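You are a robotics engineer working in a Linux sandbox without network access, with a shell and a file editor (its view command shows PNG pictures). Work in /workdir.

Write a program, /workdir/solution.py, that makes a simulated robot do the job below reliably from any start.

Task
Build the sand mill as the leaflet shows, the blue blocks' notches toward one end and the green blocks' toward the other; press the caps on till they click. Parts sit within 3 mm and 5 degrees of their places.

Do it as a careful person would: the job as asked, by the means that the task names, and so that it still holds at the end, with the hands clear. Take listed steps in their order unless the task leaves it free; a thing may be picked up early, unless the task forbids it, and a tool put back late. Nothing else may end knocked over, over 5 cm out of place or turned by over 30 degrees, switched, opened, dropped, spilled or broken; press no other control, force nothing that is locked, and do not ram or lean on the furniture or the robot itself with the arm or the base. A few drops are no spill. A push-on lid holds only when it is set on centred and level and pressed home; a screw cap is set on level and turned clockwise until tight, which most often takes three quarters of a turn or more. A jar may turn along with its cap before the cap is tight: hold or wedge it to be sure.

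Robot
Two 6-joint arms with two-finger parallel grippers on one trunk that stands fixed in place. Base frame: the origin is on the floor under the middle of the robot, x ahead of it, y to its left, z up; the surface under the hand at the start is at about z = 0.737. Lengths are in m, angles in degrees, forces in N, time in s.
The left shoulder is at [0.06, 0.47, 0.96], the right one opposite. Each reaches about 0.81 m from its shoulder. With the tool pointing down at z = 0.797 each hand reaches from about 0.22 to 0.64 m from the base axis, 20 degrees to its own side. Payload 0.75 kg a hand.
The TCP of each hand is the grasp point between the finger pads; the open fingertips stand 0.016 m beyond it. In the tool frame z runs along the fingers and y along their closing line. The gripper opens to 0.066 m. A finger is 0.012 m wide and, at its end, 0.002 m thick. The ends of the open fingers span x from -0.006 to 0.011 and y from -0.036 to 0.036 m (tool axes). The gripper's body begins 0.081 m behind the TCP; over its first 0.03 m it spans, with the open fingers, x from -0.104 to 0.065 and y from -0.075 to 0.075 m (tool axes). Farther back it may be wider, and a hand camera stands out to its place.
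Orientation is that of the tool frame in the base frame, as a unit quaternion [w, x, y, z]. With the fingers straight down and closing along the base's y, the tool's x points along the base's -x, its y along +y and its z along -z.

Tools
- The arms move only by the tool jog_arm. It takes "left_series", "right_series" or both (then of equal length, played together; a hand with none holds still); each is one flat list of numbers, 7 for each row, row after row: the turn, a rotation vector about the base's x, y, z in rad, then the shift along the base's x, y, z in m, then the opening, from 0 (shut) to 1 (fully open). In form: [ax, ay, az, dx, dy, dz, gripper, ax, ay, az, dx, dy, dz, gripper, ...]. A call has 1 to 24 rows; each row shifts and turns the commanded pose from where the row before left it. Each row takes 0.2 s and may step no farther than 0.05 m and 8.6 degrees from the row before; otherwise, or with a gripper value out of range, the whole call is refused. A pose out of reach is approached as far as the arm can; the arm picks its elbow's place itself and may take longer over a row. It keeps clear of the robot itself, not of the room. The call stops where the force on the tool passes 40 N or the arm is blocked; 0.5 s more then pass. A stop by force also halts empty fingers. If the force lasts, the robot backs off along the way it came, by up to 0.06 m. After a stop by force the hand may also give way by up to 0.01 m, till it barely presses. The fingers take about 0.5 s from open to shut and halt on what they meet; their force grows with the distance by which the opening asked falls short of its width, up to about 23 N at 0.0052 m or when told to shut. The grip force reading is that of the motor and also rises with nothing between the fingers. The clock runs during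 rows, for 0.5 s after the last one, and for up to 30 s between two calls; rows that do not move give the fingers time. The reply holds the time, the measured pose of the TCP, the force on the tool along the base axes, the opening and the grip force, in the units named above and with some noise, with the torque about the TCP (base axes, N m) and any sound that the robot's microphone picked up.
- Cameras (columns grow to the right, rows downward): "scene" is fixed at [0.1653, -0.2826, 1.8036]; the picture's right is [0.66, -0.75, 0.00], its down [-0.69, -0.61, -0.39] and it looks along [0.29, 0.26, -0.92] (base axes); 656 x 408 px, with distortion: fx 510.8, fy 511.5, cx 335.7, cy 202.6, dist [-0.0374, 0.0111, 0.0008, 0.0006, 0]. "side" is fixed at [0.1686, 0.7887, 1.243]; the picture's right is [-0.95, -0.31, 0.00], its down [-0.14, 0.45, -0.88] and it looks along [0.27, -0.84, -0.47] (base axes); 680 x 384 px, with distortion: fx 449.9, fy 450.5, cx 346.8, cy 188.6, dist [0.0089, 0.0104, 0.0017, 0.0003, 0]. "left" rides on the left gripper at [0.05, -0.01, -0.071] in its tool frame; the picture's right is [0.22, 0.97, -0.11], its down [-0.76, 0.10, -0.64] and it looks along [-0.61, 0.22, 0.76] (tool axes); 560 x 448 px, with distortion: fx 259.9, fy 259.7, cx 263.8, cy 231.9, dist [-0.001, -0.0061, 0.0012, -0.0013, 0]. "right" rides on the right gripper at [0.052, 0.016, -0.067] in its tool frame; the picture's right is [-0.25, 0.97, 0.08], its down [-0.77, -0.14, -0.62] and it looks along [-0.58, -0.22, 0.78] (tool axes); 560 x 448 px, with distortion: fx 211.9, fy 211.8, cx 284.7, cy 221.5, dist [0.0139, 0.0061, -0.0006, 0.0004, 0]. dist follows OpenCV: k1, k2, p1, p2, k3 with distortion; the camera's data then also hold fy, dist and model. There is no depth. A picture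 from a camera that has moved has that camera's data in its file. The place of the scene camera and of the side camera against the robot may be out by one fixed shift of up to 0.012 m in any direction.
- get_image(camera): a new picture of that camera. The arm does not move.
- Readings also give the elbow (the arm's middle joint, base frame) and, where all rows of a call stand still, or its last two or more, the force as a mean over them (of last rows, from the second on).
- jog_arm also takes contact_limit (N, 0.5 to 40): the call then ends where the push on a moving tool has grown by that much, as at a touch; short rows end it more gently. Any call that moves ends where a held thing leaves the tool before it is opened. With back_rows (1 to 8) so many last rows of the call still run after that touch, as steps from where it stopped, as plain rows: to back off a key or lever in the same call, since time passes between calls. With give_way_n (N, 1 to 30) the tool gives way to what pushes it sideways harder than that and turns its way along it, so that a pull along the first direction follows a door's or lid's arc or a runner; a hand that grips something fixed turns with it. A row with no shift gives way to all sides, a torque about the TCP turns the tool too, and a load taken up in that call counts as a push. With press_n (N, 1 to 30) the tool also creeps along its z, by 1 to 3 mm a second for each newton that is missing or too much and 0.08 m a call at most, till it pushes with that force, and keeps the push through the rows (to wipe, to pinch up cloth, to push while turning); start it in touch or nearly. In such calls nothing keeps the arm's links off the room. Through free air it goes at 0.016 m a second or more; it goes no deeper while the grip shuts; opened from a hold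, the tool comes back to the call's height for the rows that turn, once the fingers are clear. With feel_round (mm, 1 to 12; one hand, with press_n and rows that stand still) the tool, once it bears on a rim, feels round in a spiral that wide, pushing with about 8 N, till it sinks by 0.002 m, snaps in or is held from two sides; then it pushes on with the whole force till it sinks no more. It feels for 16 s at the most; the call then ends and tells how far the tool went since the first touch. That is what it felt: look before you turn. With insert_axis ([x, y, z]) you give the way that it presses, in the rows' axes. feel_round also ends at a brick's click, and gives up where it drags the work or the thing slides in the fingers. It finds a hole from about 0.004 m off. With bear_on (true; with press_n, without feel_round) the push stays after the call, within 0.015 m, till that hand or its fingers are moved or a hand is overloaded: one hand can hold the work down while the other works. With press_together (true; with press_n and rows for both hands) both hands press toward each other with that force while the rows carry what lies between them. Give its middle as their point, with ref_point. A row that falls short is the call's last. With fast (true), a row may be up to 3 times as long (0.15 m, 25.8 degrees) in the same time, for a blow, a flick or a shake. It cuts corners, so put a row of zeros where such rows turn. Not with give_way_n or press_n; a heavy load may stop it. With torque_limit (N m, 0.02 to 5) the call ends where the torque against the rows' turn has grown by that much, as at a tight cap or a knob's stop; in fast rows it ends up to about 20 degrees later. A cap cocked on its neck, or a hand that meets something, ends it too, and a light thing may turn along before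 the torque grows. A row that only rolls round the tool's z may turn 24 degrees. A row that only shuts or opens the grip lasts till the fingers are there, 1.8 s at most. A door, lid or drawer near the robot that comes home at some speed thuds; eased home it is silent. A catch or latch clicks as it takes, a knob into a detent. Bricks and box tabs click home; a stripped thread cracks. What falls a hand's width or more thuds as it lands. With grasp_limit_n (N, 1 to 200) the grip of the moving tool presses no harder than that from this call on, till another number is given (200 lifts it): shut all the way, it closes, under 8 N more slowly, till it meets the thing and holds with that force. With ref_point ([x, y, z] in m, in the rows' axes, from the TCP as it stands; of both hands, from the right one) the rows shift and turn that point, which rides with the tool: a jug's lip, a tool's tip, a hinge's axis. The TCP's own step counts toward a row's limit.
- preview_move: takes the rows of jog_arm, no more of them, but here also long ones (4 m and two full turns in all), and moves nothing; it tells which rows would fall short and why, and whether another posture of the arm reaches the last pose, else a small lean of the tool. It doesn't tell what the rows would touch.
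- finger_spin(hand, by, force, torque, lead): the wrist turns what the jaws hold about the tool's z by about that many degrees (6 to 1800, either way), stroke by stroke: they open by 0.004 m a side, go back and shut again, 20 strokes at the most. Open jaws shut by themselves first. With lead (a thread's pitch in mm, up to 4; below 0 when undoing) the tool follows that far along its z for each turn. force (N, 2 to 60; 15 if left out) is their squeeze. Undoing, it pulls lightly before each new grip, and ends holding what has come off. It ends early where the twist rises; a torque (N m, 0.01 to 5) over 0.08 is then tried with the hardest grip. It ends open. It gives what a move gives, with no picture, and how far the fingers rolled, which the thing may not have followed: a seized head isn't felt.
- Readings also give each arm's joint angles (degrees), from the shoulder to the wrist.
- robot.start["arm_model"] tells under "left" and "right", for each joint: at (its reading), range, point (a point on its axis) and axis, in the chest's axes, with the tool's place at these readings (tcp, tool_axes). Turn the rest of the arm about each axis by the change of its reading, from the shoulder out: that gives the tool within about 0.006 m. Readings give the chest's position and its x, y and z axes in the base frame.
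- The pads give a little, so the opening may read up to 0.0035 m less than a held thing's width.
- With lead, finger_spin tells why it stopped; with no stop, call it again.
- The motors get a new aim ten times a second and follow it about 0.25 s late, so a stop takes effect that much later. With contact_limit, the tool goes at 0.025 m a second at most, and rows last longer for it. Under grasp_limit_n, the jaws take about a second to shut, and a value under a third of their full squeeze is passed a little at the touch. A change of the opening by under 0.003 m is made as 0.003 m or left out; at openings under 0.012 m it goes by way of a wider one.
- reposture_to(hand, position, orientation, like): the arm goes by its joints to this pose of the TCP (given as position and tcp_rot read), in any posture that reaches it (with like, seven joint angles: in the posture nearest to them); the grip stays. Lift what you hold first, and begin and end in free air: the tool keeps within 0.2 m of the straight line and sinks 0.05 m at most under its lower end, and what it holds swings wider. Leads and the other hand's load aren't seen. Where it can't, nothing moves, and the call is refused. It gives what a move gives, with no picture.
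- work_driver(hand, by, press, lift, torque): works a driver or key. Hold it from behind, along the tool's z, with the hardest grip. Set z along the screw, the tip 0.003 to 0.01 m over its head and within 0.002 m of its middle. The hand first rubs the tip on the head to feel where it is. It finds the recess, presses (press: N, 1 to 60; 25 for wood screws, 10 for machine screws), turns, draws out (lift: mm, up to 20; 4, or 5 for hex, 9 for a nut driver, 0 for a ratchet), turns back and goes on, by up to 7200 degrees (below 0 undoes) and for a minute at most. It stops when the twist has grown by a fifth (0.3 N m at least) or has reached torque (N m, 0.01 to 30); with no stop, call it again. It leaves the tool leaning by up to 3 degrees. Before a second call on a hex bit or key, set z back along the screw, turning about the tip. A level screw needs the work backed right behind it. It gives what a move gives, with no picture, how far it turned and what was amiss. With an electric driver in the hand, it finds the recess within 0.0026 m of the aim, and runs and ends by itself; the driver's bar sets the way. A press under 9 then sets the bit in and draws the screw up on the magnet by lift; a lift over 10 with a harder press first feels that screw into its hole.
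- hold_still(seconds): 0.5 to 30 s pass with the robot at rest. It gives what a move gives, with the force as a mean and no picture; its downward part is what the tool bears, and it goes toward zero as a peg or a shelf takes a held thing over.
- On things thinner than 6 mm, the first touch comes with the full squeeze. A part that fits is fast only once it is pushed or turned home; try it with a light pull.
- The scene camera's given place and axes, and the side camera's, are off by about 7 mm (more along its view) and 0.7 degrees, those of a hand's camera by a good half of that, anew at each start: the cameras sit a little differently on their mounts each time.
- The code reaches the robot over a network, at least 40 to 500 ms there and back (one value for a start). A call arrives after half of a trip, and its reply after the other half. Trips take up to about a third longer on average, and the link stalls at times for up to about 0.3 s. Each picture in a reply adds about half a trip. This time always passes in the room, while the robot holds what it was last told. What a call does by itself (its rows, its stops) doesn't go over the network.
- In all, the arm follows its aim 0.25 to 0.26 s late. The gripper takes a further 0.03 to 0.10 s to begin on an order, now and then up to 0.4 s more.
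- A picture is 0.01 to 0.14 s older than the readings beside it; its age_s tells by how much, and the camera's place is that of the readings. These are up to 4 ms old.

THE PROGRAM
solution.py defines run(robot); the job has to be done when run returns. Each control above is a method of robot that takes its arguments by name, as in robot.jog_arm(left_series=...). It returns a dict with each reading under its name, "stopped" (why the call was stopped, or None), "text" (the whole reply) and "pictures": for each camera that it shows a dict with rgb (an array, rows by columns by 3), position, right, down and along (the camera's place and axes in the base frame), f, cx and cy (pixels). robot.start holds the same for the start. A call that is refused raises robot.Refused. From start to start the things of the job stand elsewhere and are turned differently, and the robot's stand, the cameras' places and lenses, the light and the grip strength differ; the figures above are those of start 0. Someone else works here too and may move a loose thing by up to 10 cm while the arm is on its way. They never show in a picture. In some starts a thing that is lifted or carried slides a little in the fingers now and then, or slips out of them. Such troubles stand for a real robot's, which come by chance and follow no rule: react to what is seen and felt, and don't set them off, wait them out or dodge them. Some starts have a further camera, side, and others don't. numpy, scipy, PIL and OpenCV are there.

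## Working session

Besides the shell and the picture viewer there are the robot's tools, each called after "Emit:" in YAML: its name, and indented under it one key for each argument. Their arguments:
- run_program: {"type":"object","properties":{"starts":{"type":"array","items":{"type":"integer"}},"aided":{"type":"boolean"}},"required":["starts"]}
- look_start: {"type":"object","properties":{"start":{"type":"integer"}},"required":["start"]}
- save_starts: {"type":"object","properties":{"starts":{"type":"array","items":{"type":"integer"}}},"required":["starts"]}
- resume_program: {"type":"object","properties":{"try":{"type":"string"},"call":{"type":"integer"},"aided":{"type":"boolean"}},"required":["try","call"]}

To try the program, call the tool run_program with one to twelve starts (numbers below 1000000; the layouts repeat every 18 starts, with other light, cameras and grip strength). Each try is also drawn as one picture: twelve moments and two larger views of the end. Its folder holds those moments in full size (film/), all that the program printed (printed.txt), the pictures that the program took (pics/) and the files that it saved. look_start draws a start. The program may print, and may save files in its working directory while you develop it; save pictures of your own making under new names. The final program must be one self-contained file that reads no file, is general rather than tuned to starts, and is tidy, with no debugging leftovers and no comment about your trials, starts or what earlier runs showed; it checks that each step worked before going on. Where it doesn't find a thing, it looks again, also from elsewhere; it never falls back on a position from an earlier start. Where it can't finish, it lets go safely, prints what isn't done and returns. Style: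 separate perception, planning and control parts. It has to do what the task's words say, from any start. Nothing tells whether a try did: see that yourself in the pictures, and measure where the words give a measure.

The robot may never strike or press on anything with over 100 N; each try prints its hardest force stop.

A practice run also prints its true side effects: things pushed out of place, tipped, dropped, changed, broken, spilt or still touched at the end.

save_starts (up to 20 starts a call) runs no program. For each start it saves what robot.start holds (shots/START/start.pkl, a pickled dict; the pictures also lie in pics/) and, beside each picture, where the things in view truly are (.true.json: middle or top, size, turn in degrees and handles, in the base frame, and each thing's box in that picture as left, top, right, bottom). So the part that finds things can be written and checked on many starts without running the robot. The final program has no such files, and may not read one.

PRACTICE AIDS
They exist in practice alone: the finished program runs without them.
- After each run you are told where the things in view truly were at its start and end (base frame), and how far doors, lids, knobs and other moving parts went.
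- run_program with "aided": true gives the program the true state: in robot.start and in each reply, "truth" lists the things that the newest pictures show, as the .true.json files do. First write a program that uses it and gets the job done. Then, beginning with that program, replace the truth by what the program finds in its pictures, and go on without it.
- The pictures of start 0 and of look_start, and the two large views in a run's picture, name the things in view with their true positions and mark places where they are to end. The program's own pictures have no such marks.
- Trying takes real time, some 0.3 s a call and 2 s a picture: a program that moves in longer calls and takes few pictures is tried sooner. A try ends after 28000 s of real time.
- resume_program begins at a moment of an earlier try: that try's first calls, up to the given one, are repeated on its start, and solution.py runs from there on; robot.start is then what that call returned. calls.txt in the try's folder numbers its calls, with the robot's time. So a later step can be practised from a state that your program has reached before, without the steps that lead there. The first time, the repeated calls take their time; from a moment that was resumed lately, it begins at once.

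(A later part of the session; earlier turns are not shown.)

```bash
cd /workdir && cat src/45_world.py
```

```text
# =====================================================================================
# Perception: what is known of the scene, and how pictures bring it up to date
# =====================================================================================

WIDE = (20, 10, 5, 3, 2)    # reaches for a fit to something that may have shifted


class TableMap:
    """Where the table is free. What was never seen to be table is taken for a steep hill."""

    CELL = 10 * MM
    CORNER = np.array([0.0, -1.0])
    CELLS = (110, 200)
    PLATFORM_FRONT, PLATFORM_TOP = 0.185, 0.84    # of the robot's own stand

    def __init__(self, level):
        self.level = level
        self.seen = np.zeros(self.CELLS, bool)

    def update(self, views, parts):
        ground = np.dstack([np.moveaxis(np.indices(self.CELLS), 0, -1) * self.CELL + self.CORNER,
                            np.full(self.CELLS, self.level)])
        for view in views:
            self.seen |= view.sample(view.bare_table(), ground) > 0
        for part in parts:
            self.seen |= part.distance(ground) < 25 * MM
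        free = ndimage.binary_opening(ndimage.binary_closing(self.seen, iterations=2), iterations=2)
        patches = ndimage.label(free)[0]
        free = patches == np.bincount(patches[free], minlength=2)[1:].argmax() + 1
        far_things = ndimage.binary_opening(~free & (ground[..., 0] > 0.5), iterations=3)
        free &= ~np.logical_or.accumulate(far_things, 0)
        self.inland = ndimage.distance_transform_edt(free) * self.CELL
        beyond = ndimage.distance_transform_edt(~free) * self.CELL
        tallest = np.interp(ground[..., 0], (0.40, 0.55), (40 * MM, 280 * MM))
        self.heights = np.where(abs(ground[..., 1]) > 0.62, 8 * beyond, np.minimum(2.5 * beyond, tallest))

    def _at(self, grid, points):
        cells = ((points[..., :2] - self.CORNER) / self.CELL + 0.5).astype(int)
        return grid.take(np.ravel_multi_index(np.moveaxis(cells, -1, 0), self.CELLS, mode="clip"))

    def distance(self, points):
        heights = self._at(self.heights, points)
        platform = np.maximum(points[..., 0] - self.PLATFORM_FRONT, points[..., 2] - self.PLATFORM_TOP)
        return np.minimum((points[..., 2] - self.level - heights) * np.where(heights > 0, 0.5, 1.0), platform)

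    def rough_distance(self, points):
        return np.zeros(points.shape[:-1])

    def from_edge(self, points):
        return self._at(self.inland, points)


class World:
    """The parts, the table and the arms, as far as they are known."""

    SEARCH_AREA = np.array([(0.14, -0.80), (0.84, 0.66)])
    SEARCH_CELL = 6 * MM

    def __init__(self, start):
        self.arms = [Arm(name, start) for name in HANDS]
        self.size = Numbers(1.0)
        self.level = Numbers(TABLE_LEVEL)
        self.parts = []
        self.last_seen = {}    # for each kind, where one of it went missing
        self.table = None
        self.tints = {name: [] for name in start["pictures"]}
        self.fixed_cameras = {name: None for name in start["pictures"] if name not in HANDS}

    @property
    def base(self):
        return self.of_kind(BASE)[0]

    @property
    def scale(self):
        return self.size.values[0]

    def of_kind(self, kind):
        return [part for part in self.parts if part.kind is kind]

    def seated(self, seat):
        return next((part for part in self.parts if part.seat is seat), None)

    def open_seats(self):
        return [seat for seat in LEAFLET if not (self.seated(seat) and self.seated(seat).fast)]

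    def next_seat(self):
        return next(iter(self.open_seats()), None)

    def note_if_seated(self, part):
        seat = self.next_seat()
        frame, corners = self.seat_frame(seat), part.place(part.shape.corners)
        height = (part.middle - part.at(frame).middle).clip(-2.5 * MM, 2.5 * MM) * UP
        if seat.kind is part.kind and part.at(frame).distance(corners - height).max() < 3 * MM:
            part.seat, part.frame = seat, frame

    def loose(self):
        """The things that are neither of the mill nor in a hand."""
        return [part for part in self.parts
                if part.seat is None and part.kind is not BASE and all(arm.load is not part for arm in self.arms)]

    def missing(self):
        return [kind for kind in KINDS if len(self.of_kind(kind)) < kind.count]

    def lose(self, part):
        """Have a part looked for again. The base is kept meanwhile, since the seats go by it."""
        self.last_seen[part.kind] = part.frame
        if part.kind is not BASE and part in self.parts:
            self.parts.remove(part)

    def seat_frame(self, seat):
        return self.base.frame @ seat.pose(self.scale)

    def work_space(self, frame=None):
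        """The room around the mill in which nothing is put down."""
        return Body(WORK_SPACE, self.base.frame if frame is None else frame, self.size)

    def other(self, arm):
        return self.arms[arm is self.arms[0]]

    def nearer_arm(self, *parts):
        return self.arms[int(np.mean([part.middle[1] for part in parts]) < -0.1)]

    def carry_loads(self):
        """Let what is held follow its hand, and what is seated the base."""
        for arm in self.arms:
            if arm.load:
                arm.load.frame = arm.tool() @ arm.hold
        for part in self.parts:
            if part.seat:
                part.frame = self.seat_frame(part.seat)

    def view(self, camera, picture):
        """A picture as a view from the best known pose of its camera."""
        view = View(picture, self.tints[camera][:9])
        self.tints[camera].append(view.table_tint)
        if self.fixed_cameras.get(camera) is not None:
            view.frame = self.fixed_cameras[camera]
        for arm in self.arms:
            if arm.name == camera:
                view.arm, view.angles, view.frame = arm, arm.angles, arm.tool() @ arm.mount
                view.clear = 1 - view.covered(arm.bodies()[:2], 5)
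            else:
                view.robot += arm.bodies()
        return view

    def standing(self, kind, stance, yaws, spots):
        """Poses of a part that stands at these spots of the table."""
        rest = kind.stances[stance]
        spots = np.asarray(spots)[..., :2]
        height = np.full(spots.shape[:-1] + (1,), self.level.values[0] + rest[2, 3] * self.scale)
        return pose(turn(2, yaws) @ rest[:3, :3], np.concatenate([spots, height], -1))

    def stance_of(self, part):
        rests = np.array([self.standing(part.kind, stance, 0.0, (0, 0)) for stance in range(len(part.kind.stances))])
        return int(norm(rests[:, 2] - part.frame[2]).argmin())

    def stands(self, part, turns, shifts):
        """The belief that a part rests near where it is now thought to."""
        if part.stance is None:
            return near_pose(part, part.frame, spreads(turns, shifts))
        yaw, spot = heading(part.frame @ inverse(part.kind.stances[part.stance])), part.frame[:3, 3]
        spread = spreads(np.array([0.1, 0.1, turns]), np.array([shifts, shifts, 0.3]))
        return Belief([part, self.level, self.size],
                      lambda: twist_between(part.frame, self.standing(part.kind, part.stance, yaw, spot)) / spread)

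    def guesses(self, kind, stance, views, count=5):
        """The poses in which a part would best fill a space of its colour that has bare table around it."""
        if kind in WHEELS and stance == 0:
            for rest, x in itertools.product(self.of_kind(WHEEL_REST), REST_SLOTS):
                yield self.standing(kind, 0, heading(rest.frame), rest.place(np.array([[x * MM, 0, 0]]))[0])
        cell, (low, high) = self.SEARCH_CELL, self.SEARCH_AREA
        skin = carry(kind.stances[stance], kind.coat) * self.scale
        ring = ring_around(carry(kind.stances[stance], kind.shape.corners) * self.scale, 15 * MM)
        yaws = kind.yaws(stance, 10)
        cells = np.append(((high - low) / cell).astype(int), round(skin[:, 2].max() / cell) + 1)
        places = np.moveaxis(np.indices(cells, np.float32), 0, -1) * cell + np.append(low, self.level.values)
        votes, voters, bare = np.zeros(cells, np.float32), 0.5, np.zeros(cells[:2], np.float32)
        for view in views:
            unclaimed = 1 - view.covered([part for part in self.parts if look_alike(part.kind.paint, kind.paint)], 2)
            vote = view.sample((view.paint_map(kind.paint) - 0.6 * view.paint_map(TABLE) + 1) * unclaimed, places)
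            votes, voters = votes + vote - (vote > 0), voters + (vote > 0)
            bare = np.maximum(bare, view.sample(view.bare_table(), places[:, :, 0]))
        for part in self.parts:
            bare[part.distance(places[:, :, 0]) < 25 * MM] = 1
        votes = votes / voters
        spots = np.argwhere(ndimage.maximum_filter(votes.max(2), 5) > 0.2)

        def means(grid, points):
            padded = np.pad(grid, ((30, 30), (30, 30), (0, 0)))
            strides = np.array(padded.strides) // padded.itemsize
            offsets = np.round(carry(pose(turn(2, yaws)), points) / cell).astype(int) @ strides
            return np.array([padded.take(((spots + 30) @ strides[:2])[:, None] + turned).mean(1) for turned in offsets])

        around = np.maximum(bare[..., None], 0.6 * (1 - votes[..., :1].clip(0)))
        filled = means(votes, skin).clip(0)
        scores = filled * means(around, ring) ** 2
        for _ in range(count):
            if scores.max(initial=0) < 0.03:
                return
            near = norm(spots - spots[scores.max(0).argmax()]) * cell < 0.4 * np.ptp(skin[:, :2], axis=0).max() + cell
            local, scores[:, near] = scores * filled ** 2 * near, 0
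            for _ in yaws[:3]:
                turned, spot = np.unravel_index(local.argmax(), local.shape)
                yield self.standing(kind, stance, yaws[turned], low + spots[spot] * cell)
                local[abs(wrap(yaws - yaws[turned], yaws[-1] + 10 * DEG)) < 25 * DEG] = 0

    def candidates(self, kind, views, guesses=None, doubt=(0.3, 1.5)):
        """Unknown parts of a kind that the views show near some stances and poses, with their outlines; the best first."""
        found = []
        for stance, frame in guesses or ((0, frame) for frame in self.guesses(kind, 0, views)):
            part = Part(kind, frame, self.size, stance)
            if any(norm(part.middle - other.middle) > 80 * MM and outlines[0].match() > 0.75 for other, outlines in found):
                continue
            seeing = [copy.copy(view) for view in self.seeing(part, views, 0.1 if guesses else 0.25)[:4]]
            beliefs = [self.stands(part, 15, 15)] + [near_pose(view, view.frame, spreads(*doubt)) for view in seeing]
            spans = [view.focal[0] * norm(kind.shape.high - kind.shape.low) / norm(part.middle - view.frame[:3, 3])
                     for view in seeing]
            reaches = np.geomspace(np.clip(max(spans, default=0) / 8, 10, 30), 2, 6)
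            outlines = fit([(view, part) for view in seeing], self.parts, beliefs, reaches)
            if any(outline.match() > 0.55 and painted(outline.view, part, self.parts) > 0.6 for outline in outlines):
                found.append((part, outlines))
        return sorted(found, key=lambda each: 0.04 * (each[0].stance is None) - support(each[1]))

    def seeing(self, part, views, share=0.25):
        """The views that show a part's colour where it is, those that show most of it first."""
        places = part.place(part.kind.coat)
        shares = [view.sample(view.paint_map(part.kind.paint), places).mean() for view in views]
        areas = [(view.focal[0] / norm(part.middle - view.frame[:3, 3])) ** 2 for view in views]
        return [views[k] for k in np.argsort(np.multiply(shares, areas))[::-1] if shares[k] > share]

    def discover(self, kind, views, guesses=None, most=4):
        """Add the parts of a kind that are still missing, as far as the views show them."""
        for _ in range(min(most, kind.count - len(self.of_kind(kind)))):
            found = [part for part, _ in self.candidates(kind, views, guesses)
                     if sum(np.mean(other.distance(part.place(kind.coat)) < 0) for other in self.parts) < 0.15]
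            if not found:
                return
            part = found[0]
            part.frame = shifted(part.frame, max(self.level.values[0] - part.place(part.shape.corners)[:, 2].min(), 0.0) * UP)
            if kind in BLOCKS and notch_evidence(part, views, self.parts) < 0:
                part.frame = part.frame @ pose(turn(2, np.pi))
                part.stance = part.stance and self.stance_of(part)
            self.parts.append(part)
            self.note_if_seated(part)

    def likely_spots(self, kind, views):
        """The middles of the likeliest places of a missing part."""
        spots = []
        for count, stance in itertools.product((1, 2), range(len(kind.stances))):
            for frame in self.guesses(kind, stance, views, count):
                middle = Body(kind.shape, frame, self.size).middle
                if all(norm(middle - spot) > 50 * MM for spot in spots):
                    spots.append(middle)
        return spots[:3]

    def rediscover(self, kind, views, hints):
        """Like discover, for parts that may lie in any stance, on other things, or near some hinted poses."""
        if kind is BASE:
            return self.rediscover_mill(views)
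        guesses = [(stance, frame) for stance in range(len(kind.stances)) for frame in self.guesses(kind, stance, views, 2)]
        known = len(self.parts)
        self.discover(kind, views, guesses + [(None, frame) for frame in hints + [frame for _, frame in guesses]], 1)
        return len(self.parts) > known

    def rediscover_mill(self, views):
        base, parts = self.base, self.parts
        solids = [Solid(carry(part.seat.pose(1.0), solid.corners) / MM, solid.paint)
                  for part in parts if part.seat for solid in part.shape.solids]
        self.parts = [part for part in parts if part is not base and not part.seat]
        mill = Kind("mill", Shape(BASE.shape.solids + solids), WOOD, 1, spins(2, 1), [])
        found = self.candidates(mill, views, [(0, frame) for frame in [base.frame, *self.guesses(mill, 0, views)]])
        self.parts = parts
        if found:
            base.frame = nearest(found[0][0].frame @ BASE.symmetries, base.frame)
            self.carry_loads()
        return bool(found)

    def audit(self, views):
        """Count those things as lost in whose place a view shows bare table."""
        for view in views:
            bare = view.bare_table()
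            for part in self.loose() + [self.base]:
                seen = view.sample(bare, in_sight(view, part, self.parts))
                if seen.sum() > 0.4 * len(seen) + 15:
                    self.lose(part)

    def track(self, views, parts, reaches=(8, 4, 2), doubt=(2, 4), focus=None):
        """Fit these parts and the hands to fresh views. Returns how well each view of a part bears it out."""
        hands = {arm: Posed(arm.tool()) for arm in self.arms if arm.load in parts or any(view.arm is arm for view in views)}
        beliefs = [near_pose(hand, twisted(hand.frame, -0.3 * arm.slack), spreads(0.35, 1.2)) for arm, hand in hands.items()]
        beliefs += [near_pose(view, view.arm.mount, spreads(0.02, 0.1), hands[view.arm]) if view.arm
                    else near_pose(view, view.frame, spreads(0.05, 0.5)) for view in views]
        holders = {arm.load: arm for arm in hands}
        for part in parts:
            if part in holders:
                loose = spreads(0.3 if part.kind is CAP else np.array([1.5, 5, 1.5]), np.array([5, 1.5, 5]))
                beliefs.append(near_pose(part, holders[part].hold, loose, hands[holders[part]]))
            elif part.seat:
                beliefs.append(near_pose(part, part.seat.pose(self.scale), spreads(0.5, 0.6), self.base))
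            else:
                beliefs.append(self.stands(part, *doubt))
        pairs = [(view, part) for part in parts for view in self.seeing(part, views, 0.01)]
        outlines = fit(pairs, self.parts, beliefs, reaches, focus)
        for arm, hand in hands.items():
            arm.slack = twist_between(twisted(arm.tool(), -arm.slack), hand.frame)
            if arm.load in parts:
                arm.hold = inverse(hand.frame) @ arm.load.frame
        matches = {part: [outline.match() for outline in outlines if outline.body is part and len(outline.points) > 8] or [0.0]
                   for part in parts}
        self.carry_loads()
        return matches

    def refit(self, views, part, guesses):
        """Fit a part from one guessed pose after the other, and keep the best. False if the views bear out none."""
        def assume(frame, slacks):
            part.frame = frame
            for arm, slack in zip(self.arms, slacks):
                arm.slack = slack
                if arm.load is part:
                    arm.hold = inverse(arm.tool()) @ frame

        before, results = (part.frame, [arm.slack for arm in self.arms]), []
        for guess in guesses:
            assume(guess, before[1])
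            matches = self.track(views, [part], WIDE)[part]
            results.append((matches, (part.frame, [arm.slack for arm in self.arms])))
            if min(matches) > 0.55:
                break
        matches, found = max(results, key=lambda result: np.mean(result[0]) + 0.1 * (result is results[0]))
        assume(*(found if borne_out(part, matches) else before))
        return borne_out(part, matches)

    def find_hold(self, arm, views):
        """Fit the part in a hand, which may have slid down or swung about the pinch."""
        self.carry_loads()
        swings = (0,) if arm.load.kind in WHEELS + (CAP,) else (0, -15, 15, -30, 30, -45, 45, -60, 60, -80, 80)
        return self.refit(views, arm.load, [
            shifted(arm.tool() @ pose(turn(1, swing * DEG), PINCH) @ shifted(arm.hold, -PINCH), -drop * MM * UP)
            for swing in swings for drop in (0, 8, 16)[:3 if abs(swing) < 40 else 1]])

    def calibration_beliefs(self, views):
        beliefs = [near_values(self.size, 1.0, 0.06), near_values(self.level, TABLE_LEVEL, 10 * MM)]
        beliefs += [near_values(arm.errors, 0.0, arm.ERROR_SPREADS) for arm in self.arms]
        return beliefs + [on_arm(view) if view.arm else near_pose(view, view.frame, spreads(1, 8)) for view in views]

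    def register(self, views):
        """Find the base in each view by itself, and from that a first calibration of arms and cameras."""
        sights = {view: found[0] for view in views if (found := self.candidates(BASE, [view], doubt=(4, 15)))}
        if not all(any(view.arm is arm for view in sights) for arm in self.arms):
            return False
        poses = np.array([part.frame for part, _ in sights.values()])
        apart = norm(poses[:, None, :3, 3] - poses[:, :3, 3]) + 0.2 * abs(wrap(heading(poses)[:, None] - heading(poses), np.pi))
        base = Part(BASE, poses[apart.clip(0, 0.1).sum(1).argmin()], self.size)
        beliefs = self.calibration_beliefs(views) + [self.stands(base, 10, 40)]
        sightings = [sighted(base, view, inverse(outline.view.frame) @ nearest(part.frame @ BASE.symmetries, base.frame))
                     for view, (part, (outline,)) in sights.items()
                     if norm(part.middle - base.middle) < 0.1 and abs(wrap(heading(part.frame) - heading(base.frame), np.pi)) < 15 * DEG]
        while sightings:
            fit([], [], beliefs + sightings, (1, 1))
            worst = max(sightings, key=lambda sighting: norm(sighting.misses()))
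            if norm(worst.misses()) < 5:
                break
            sightings.remove(worst)
        self.parts = [base]
        return True

    def calibrate(self, views):
        """Fit the arms' errors, the cameras, the table's level, the kit's size and all parts together."""
        for view in (view for view in views if not view.arm and len(self.parts) > 1):
            fit([(view, part) for part in self.parts], self.parts, [near_pose(view, view.frame, spreads(1, 8))], (12, 8, 4, 2))
        pairs = [(view, part) for part in self.parts for view in self.seeing(part, views)]
        for reaches in ((5, 3), (2, 2)):
            beliefs = self.calibration_beliefs(views) + [self.stands(part, 10, 20) for part in self.parts]
            pairs = [(outline.view, outline.body) for outline in fit(pairs, self.parts, beliefs, reaches)
                     if outline.match() > 0.4]


def support(outlines):
    """The share of some outlines' borders that the pictures bear out; low also if there are few."""
    confirmed = np.concatenate([outline.confirmed() for outline in outlines])
    return confirmed.sum() / (len(confirmed) + 80)


def borne_out(part, matches):
    """Whether some view shows a part well enough where it is thought to be. Wheels and caps show few clear edges."""
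    return max(matches) > (0.3 if part.kind in WHEELS + (CAP,) else 0.47)


def ring_around(points, margin, count=32):
    """Evenly spaced points on the ground around these points."""
    bearings = spins(2, 48)[np.arange(49) % 48, :3, 0]
    hull = points[(bearings @ points.T).argmax(1)] * (1, 1, 0) + margin * bearings
    marks = np.append(0, np.cumsum(norm(np.diff(hull, axis=0))))
    return np.column_stack([np.interp(np.arange(count) * marks[-1] / count, marks, axis) for axis in hull.T])


def nearest(frames, frame):
    return frames[norm(twist_between(frames, frame)[:, :3]).argmin()]


def on_arm(view):
    """The belief that a hand's camera was where its arm's readings and errors put it."""
    arm = view.arm
    return Belief([view, arm.errors],
                  lambda: twist_between(view.frame, arm.tool(view.angles) @ arm.mount) / spreads(0.2, 0.7))


def sighted(part, view, relative):
    """The belief that a view saw a part at this pose of its own frame, at the part's present size."""
    turned, offset = relative[:3, :3], relative[:3, 3] / part.scale
    spread = spreads(0.5, 1.5) * (1 if view.arm else 3)
    return Belief([part, view, part.size],
                  lambda: twist_between(part.frame, view.frame @ pose(turned, offset * part.scale)) / spread)


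def in_sight(view, part, bodies):
    """Those points of a part's coat that a view should show."""
    places = part.place(part.kind.coat)
    places = places[view.shows(view.project(places))]
    eye = view.frame[:3, 3]
    _, owner, paint, _ = trace([part] + [body for body in bodies + view.robot if body is not part], eye, unit(places - eye))
    return places[(owner == 0) & (paint == part.kind.paint)]


def painted(view, part, bodies):
    """The share of a part's visible surface that has the part's colour in a view."""
    seen = view.sample(view.paint_map(part.kind.paint), in_sight(view, part, bodies))
    return seen.sum() / (len(seen) + 2)


def notch_evidence(block, views, bodies):
    """Above 0 if the views show the notch where the block's pose has it, below 0 if at the other end."""
    marks = itertools.product((1, -1), (-12, 12, -3, 0, 3), (-5, 0, 5))
    spots = block.place(np.array([(sign * (NOTCH_X + x) * MM, y * MM, block.shape.high[2]) for sign, x, y in marks]))
    evidence = 0.0
    for view in views:
        eye, pixels = view.frame[:3, 3], view.project(spots)
        hidden = trace([body for body in bodies + view.robot if body is not block], eye, unit(spots - eye))[0] < norm(spots - eye)
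        if view.shows(pixels).all() and not hidden.any() and unit(eye - spots[0]) @ block.frame[:3, 2] > 0.25:
            light = tint(view.colours(pixels[None]))[..., 2].reshape(2, 5, 3)
            dents = abs(light[:, 2:] - light[:, :2].mean(1, keepdims=True)).mean((1, 2))
            evidence += (dents[0] - dents[1]) * min(1.0, norm(pixels[0] - pixels[3]) / 20)
    return evidence


def calibrate_mount(arm, shots):
    """Find where a hand's camera truly sits, from pictures of its fingers at several openings."""
    camera = Posed(arm.mount)
    pairs, beliefs = [], [near_pose(camera, arm.mount, spreads(0.25, 4))]
    for picture, opening in shots:
        view = View(picture)
        view.frame = arm.mount
        view.robot = arm.hand(pose(), opening)[:2]
        pairs += [(view, finger) for finger in view.robot]
        beliefs.append(near_pose(view, pose(), spreads(0.01, 0.02), camera))
    outlines = fit(pairs, [], beliefs, (30, 15, 8, 4, 3))
    match = np.mean([outline.match() for outline in outlines])
    if match > 0.5:
        arm.mount = arm.lens.frame = camera.frame
        arm.lens.clear = 1 - arm.lens.covered(arm.hand(pose(), FULL_OPENING)[:2], 5)
    return match > 0.5
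```

```bash
cd /workdir && cat dev/load.py dev/hooks.py dev/lg.sh dev/drop.py; dev/lg.sh 21_116 540 600
```

```text
import sys,os,json,pickle,glob,time
for f in sorted(glob.glob('/workdir/src/*.py'))+['/workdir/dev/common.py']: exec(compile(open(f).read(),f,'exec'))
np.set_printoptions(precision=2,suppress=True,linewidth=170); U=np.r_[[1/DEG]*3,[1000]*3]
KN={'mill base':BASE,'blue side block':BLUE_BLOCK,'green side block':GREEN_BLOCK,'post cap':CAP,'mill bridge':BRIDGE,'sand hopper':HOPPER,'red paddle wheel':RED_WHEEL,'yellow paddle wheel':YELLOW_WHEEL,'wheel rest':WHEEL_REST}
def record(d):
    start,log,build=pickle.load(open(d+'/rec.pkl','rb'))
    F=sorted((f for f in glob.glob(d+'/pics/*.png') if '/000_' not in f),key=lambda f:int(os.path.basename(f).split('_')[0])); k=0
    for name,kw,o in log:
        if name=='get_image': o['pictures'][kw['camera']]['file']=F[k]; k+=1
    return start,log,build
def pic(p): return {**p,'rgb':cv2.imread(p['file'])[:,:,::-1]}
def rundir(s):
    if '/' in str(s): return s
    if '_' in str(s): a,b=s.split('_'); return '/workdir/runs/%03d_start%s'%(int(a),b)
    return sorted(glob.glob(f'/workdir/runs/*_start{s}'))[-1]
class Replay:
    Refused=ValueError
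    def __init__(s,d): s.start,s.log,_=record(d); s.n=0
    def __getattr__(s,name):
        def call(**kw):
            if name=='reposture_to' and s.log[s.n][0]!=name: return next((l[2] for l in s.log[:s.n][::-1] if l[0]!='get_image'),s.start)
            n,k,o=s.log[s.n]; s.n+=1; assert n==name and k.get('camera')==kw.get('camera'),(s.n,n,name)
            return {'pictures':{c:pic(p) for c,p in o['pictures'].items()}} if name=='get_image' else o
        return call
class Run:
    def __init__(s,d):
        s.d=rundir(d); s.start,s.log,_=record(s.d); s.snaps,s.table=pickle.load(open(s.d+'/snaps.pkl','rb'))
    def world(s,n,seen=None):
        """state at the last snapshot at or before call n"""
        q=[q for q in s.snaps if q['n']<=n and (seen is None or ('views' in q)==seen)]; q=[x for x in q if x['n']==q[-1]['n']][0 if seen else -1]
        W=World(s.start); W.size.values=q['size']; W.level.values=q['level']; W.fixed_cameras=q['fixed']; W.table=TableMap.__new__(TableMap); W.table.__dict__=s.table
        for k,f,st,se in q['parts']:
            p=Part(KINDS[k],f,W.size,st); p.seat=None if se is None else LEAFLET[se]; W.parts.append(p)
        for a,x in zip(W.arms,q['arms']):
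            a.errors.values=x['errors']; a.slack,a.mount,a.angles,a.opening,a.hold=[x[k] for k in('slack','mount','angles','opening','hold')]; a.load=None if x['load'] is None else W.parts[x['load']]
            a.lens.frame=a.mount; a.lens.clear=1-a.lens.covered(a.hand(pose(),FULL_OPENING)[:2],5)
        V=[W.view(c,pic(s.log[m-1][2]['pictures'][c])) for c,m in q.get('views',[])]
        return W,V,q
    def img(s,n):
        o=s.log[n-1]; return cv2.imread(o[2]['pictures'][o[1]['camera']]['file'])


# ---- development recorder ----
import pickle as _pk, time as _time, traceback as _tb, os as _os
np.set_printoptions(precision=1,suppress=True,linewidth=200); _U=np.r_[[1/DEG]*3,[1000]*3]
ALLTRUTH={}; _LOG=[]; _SNAPS=[]
def log(*a): _LOG.append('%4d %5.0f '%(REC.n,REC.clock)+' '.join(str(x) for x in a))
def _snap(W):
    P=W.parts
    return dict(n=REC.n,size=W.size.values,level=W.level.values,fixed=dict(W.fixed_cameras),
        parts=[(KINDS.index(p.kind),p.frame,p.stance,LEAFLET.index(p.seat) if p.seat else None) for p in P],
        arms=[dict(errors=a.errors.values,slack=a.slack,mount=a.mount,angles=a.angles,opening=a.opening,hold=a.hold,load=P.index(a.load) if a.load in P else None) for a in W.arms])
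class _Rec:
    def __init__(s, robot):
        s.r=robot; s.start=robot.start; s.Refused=robot.Refused; s.log=[]; s.n=0; s.clock=0; s.truth={}; s.last=robot.start
    def __getattr__(s, name):
        def call(**kw):
            try: o=getattr(s.r,name)(**kw)
            except s.Refused as e:
                s.log.append((name,kw,str(e))); print('REFUSED',name,e); raise
            s.n+=1; s.clock=o.get('clock',s.clock)
            k=dict(o)
            if 'pictures' in o: k['pictures']={c:{**p,'rgb':None} for c,p in o['pictures'].items()}
            s.log.append((name,kw,k))
            if name!='get_image':
                s.last=o; s.truth={}
                odd=[l for l in o['text'].split('\n') if l and not l.startswith(('clock','left_','right_','chest','left joints','right joints','hardest','stops so far'))]
                if odd: log('   ##',odd)
            else:
                o['pictures'][kw['camera']]['n']=s.n
                for t in o.get('truth') or []: s.truth[(t['name'],tuple(t['centre']))]=t
                for n in {t['name'] for t in s.truth.values()}: ALLTRUTH[n]=[t for t in s.truth.values() if t['name']==n]
            return o
        return call
_TN={'base':'mill base','blue block':'blue side block','green block':'green side block','cap':'post cap','bridge':'mill bridge','hopper':'sand hopper','red wheel':'red paddle wheel','yellow wheel':'yellow paddle wheel','wheel rest':'wheel rest'}
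def _err(p):
    T=ALLTRUTH.get(_TN[p.kind.name])
    if not T: return ''
    t=min(T,key=lambda t:norm(p.middle-t['centre'])); y=wrap(heading(p.frame)/DEG-t['yaw']-180*(p.kind is GREEN_BLOCK),360 if p.kind in BLOCKS else 180)
    return 'e%s'%((p.middle-t['centre'])*1000)+('' if p.kind in (CAP,)+WHEELS else '%.1f'%y)
def _wrap(cls,name,before=None,after=None):
    f=getattr(cls,name) if cls else globals()[name]
    def g(*a,**k):
        c=before(*a,**k) if before else None
        r=f(*a,**k)
        if after: after(c,r,*a,**k)
        return r
    if cls: setattr(cls,name,g)
    else: globals()[name]=g
def _view_after(c,v,W,camera,picture): v.n=picture.get('n'); v.name=camera
_wrap(World,'view',None,_view_after)
def _track_before(W,views,parts,*a,**k):
    s=_snap(W); _SNAPS.append(dict(s,views=[(v.name,v.n) for v in views],which=[W.parts.index(p) for p in parts],a=a,k=k)); return s
def _track_after(s,r,W,views,parts,*a,**k):
    t=[]
    for p in parts:
        H=[i for i,x in enumerate(W.arms) if x.load is p]
        d=twist_between(s['arms'][H[0]]['hold'],W.arms[H[0]].hold)*_U if H else twist_between(s['parts'][W.parts.index(p)][1],p.frame)*_U
        t.append('%s %s d%s %s'%(p.kind.name[:3],'/'.join('%d'%(100*m) for m in r[p]),d if H or p.seat else d[2:5],_err(p)))
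    log('  see',''.join(v.name[0] for v in views),*t,*['slack%s'%(x.slack*_U)[3:] for x in W.arms if x is views[0].arm])
_wrap(World,'track',_track_before,_track_after)
def _h(h,*a,**k):
    t=h.transfer; log('TRANSFER',t.part.kind.name,t.arm.name,'seat' if t.seat else 'table','cost %.1f'%t.cost,'from',t.part.frame[:2,3]*1000,'to',t.goal[:2,3]*1000,'spot',t.grasp.spot*1000,'tilt %d'%(np.arccos(-(t.goal@t.grasp.tool(1))[2,2])/DEG),'lean %d'%(t.grasp.lean/DEG))
_wrap(Handling,'__init__',None,lambda c,r,h,*a,**k:_h(h))
for _n in ('seize','release','carry_over','align','press','put_down','insert','back_out','set_aside','lay_down','push_home'):
    if hasattr(Handling,_n): _wrap(Handling,_n,lambda h,*a,_n=_n,**k:(log(' '+_n),_SNAPS.append(dict(_snap(h.world),step=_n))))
def _glide_after(c,r,crew,arm,tool,*a,**k): log('  glide z%.0f miss'%(tool[2,3]*1000),twist_between(arm.tool(),tool)*_U,'F',np.array(REC.last[arm.name+'_force']))
_wrap(Crew,'glide',None,_glide_after)
_wrap(Drive,'settle',lambda *a,**k:REC.n,lambda c,r,d,target,point,*a,**k:log('  settle',REC.n-c,miss_at(d.arm.tool(),target,point)*_U))
_wrap(Drive,'bear_down',None,lambda c,r,d,an,pt,f:log('  bear %.0f moved'%f[-1],twist_between(d.arm.tool(an),d.arm.tool())*_U,'F',np.array(REC.last[d.arm.name+'_force'])))
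_wrap(Drive,'grip',None,lambda c,r,d,o,**k:log('  grip %.1f -> %.1f'%(o*1000,d.arm.opening*1000)))
_wrap(Crew,'__init__',None,lambda c,r,crew,*a:globals().update(CREW=crew))
def _find_before(crew,kind): log('FIND',kind.name); _SNAPS.append(dict(_snap(crew.world),step='find'))
_wrap(Crew,'find',_find_before,lambda c,r,crew,kind:log(' found',r,*([crew.world.parts[-1].stance,'seated' if crew.world.parts[-1].seat else '',crew.world.parts[-1].middle*1000,_err(crew.world.parts[-1])] if r else []),'TRUE',[(t['centre'],t['yaw'],t['tilt']) for t in ALLTRUTH.get(_TN[kind.name],[])]))
_wrap(World,'rediscover',lambda W,kind,views,hints:_SNAPS.append(dict(_snap(W),step='rediscover',kind=KINDS.index(kind),hints=list(hints),old=[(v.name,v.n,v.frame,[b.frame for b in v.robot]) for v in views])))
_wrap(Crew,'survey',None,lambda c,r,crew:log('survey',len(crew.world.parts),'scale %.3f'%crew.world.scale,list(crew.world.fixed_cameras)))
def _setback(s,*a): Exception.__init__(s,*a); log('!!SETBACK',*a)
Setback.__init__=_setback
_run=run
def run(robot):
    global REC
    REC=_Rec(robot)
    try: _run(REC)
    except Exception: print(_tb.format_exc()[-200:]); log(_tb.format_exc())
    finally:
        T=CREW.world.table
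        with open('rec.pkl','wb') as f: _pk.dump((dict(robot.start),REC.log,BUILD),f)
        with open('snaps.pkl','wb') as f: _pk.dump((_SNAPS+[dict(_snap(CREW.world),step='end')],T and T.__dict__),f)
        with open('log.txt','w') as f: f.write(__import__('re').sub(r'\[ +','[',__import__('re').sub(r'(?<=[\d.])  +',' ','\n'.join(_LOG)))+'\n')
        print('cpu',round(_time.process_time()),'pics',sum(l[0]=='get_image' for l in REC.log),'calls',REC.n,'setbacks',sum('!!SET' in l for l in _LOG))
#!/bin/bash
# lg.sh run from to
d=$(printf "/workdir/runs/%03d_start%s" ${1%_*} ${1#*_}); awk -v a=$2 -v b=$3 '$1>=a && $1<=b' $d/log.txt | sed 's/ slack\[.*//' | cut -c1-${4:-200}


# ---- practice harness: let parts fall on the way ----
_follow=Drive.follow; _RNG=[]; _DROPPED={}
def _drop_follow(d,waypoints,step=40*MM,learn=0.0):
    a=d.arm
    if not _RNG and CREW.world.table: _RNG.append(np.random.default_rng(int(CREW.world.scale*1e6)))
    if a.load and step>20*MM and _DROPPED.get(a.load.kind,0)<1 and _RNG[0].uniform()<(0.55 if a.load.kind.count==1 else 0.3):
        q=a.angles+(waypoints[0]-a.angles)*_RNG[0].uniform(0.15,0.7); _DROPPED[a.load.kind]=1
        _follow(d,[q],step); log('=== DROP',a.load.kind.name,'from height %d'%(1000*(a.load.at(a.tool()@a.hold).place(a.load.shape.corners)[:,2].min()-CREW.world.table.level)))
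        d.grip(min(a.opening+8*MM,FULL_OPENING)); raise Setback('dropped')
    _follow(d,waypoints,step,learn)
Drive.follow=_drop_follow
 542 986 see r bri 94 d[0. -0.1 0.3] e[-4. -0.4 -0.7]0.1
 543 989 glide z782 miss [-0.2 0.4 0.2 -1.9 -1.1 -2.6] F [-10. -2.3 2.3]
 544 989 see r bri 84 d[0. -0. -0.] e[-4. -0.5 -0.7]0.1
 545 990 settle 1 [0.2 0.2 -0.1 -0.8 -0.2 -1.4]
 546 992 grip 0.0 -> 11.0
 547 994 glide z819 miss [-0.2 -0.5 -0. 1.4 -0.8 3.4] F [-0.4 -0.7 -6.3]
 547 994 insert
 548 994 see r bri 92 d[-0.3 -0.1 0.3 -0.4 0.3 0.2] e[-4.1 -0.9 -1. ]0.1
 548 994 carry_over
 550 997 === DROP bridge from height 52
 551 999 grip 19.0 -> 19.0
 551 999 !!SETBACK dropped
 551 999 back_out
 551 999 release
 552 1000 grip 25.7 -> 26.0
 555 1002 see ss bas 61/71 d[-0.2 0.4 0.7] e[-3.3 1.4 -1.8]-0.5
 555 1002 FIND bridge
 574 1043 found True 0 [628.3 -315.3 761.3] e[-4.7 -1.3 -0.7]0.1 TRUE [([0.633, -0.314, 0.762], -85.0, 0)]
 574 1043 TRANSFER bridge right seat cost 2.3 from [628.3 -315.3] to [367.7 -75.6] spot [-42. 36. 22.] tilt 0 lean 0
 574 1043 seize
 577 1056 see r bri 97 d[0. 0.3 0.4] e[-4.5 -0.9 -0.7]0.1
 578 1058 glide z775 miss [-0.1 0.3 -0. -0.7 -0.4 -1.1] F [2.8 0.1 3.5]
 579 1058 see r bri 94 d[0.1 0.1 -0.1] e[-4.3 -1. -0.7]0.2
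 579 1058 settle 0 [-0.2 0.1 0. -0.5 -0.5 -1.1]
 580 1061 grip 0.0 -> 19.2
 581 1063 glide z810 miss [0. -0.5 0.1 1.5 0.3 3. ] F [-0.7 -0.7 -6.5]
 581 1063 insert
 582 1063 see r bri 91 d[-0. -0.1 -0.2 0.2 -0. 0.5] e[-3.4 -1.2 -1.1]-0.7
 582 1063 carry_over
 585 1070 see r bri 93 d[-0. 0.1 0. 0.1 0. -0. ] e[-2.5 0.1 -0.6]-0.5
 589 1076 see rl bri 92/79 d[0. -0.1 -0. -0.1 -0. 0.1] e[-2.3 0.2 -2. ]-0.6 bas 87 d[-0.3 0.5 0. ] e[-2.7 1.5 -1.7]-0.8
 590 1079 glide z969 miss [0.1 0.2 -0.2 0.4 -0.7 -0.5] F [1.3 1.9 2.7]
 590 1079 align
 590 1079 settle 0 [0.1 0.2 -0.2 0.5 -0.6 -0.3]
 592 1079 see rl bri 91/76 d[0. 0. -0. 0. 0. -0.] e[-3. 0.2 -2. ]-0.6 bas 86 d[-0. 0.1 0.2] e[-2.6 1.7 -1.7]-0.8
 593 1082 glide z956 miss [0.1 0.1 0.1 -0.1 0.2 0.1] F [0.7 1.1 2.1]
 595 1082 see rl bri 91/87 d[-0.2 0.7 -0.1 0.4 -0.1 -0.7] e[-2.7 0.7 -2. ]-0.7 bas 88 d[-0. 0.2 -0.1] e[-2.4 1.6 -1.7]-0.9
 596 1084 glide z935 miss [0. -0.1 -0.1 -0.1 0.1 0.1] F [1.1 0.3 3.6]
 597 1086 glide z918 miss [0. -0.1 -0. -0.1 0.4 -1.1] F [1.7 0.7 3.7]
 597 1086 release
 598 1088 grip 33.5 -> 33.2
```

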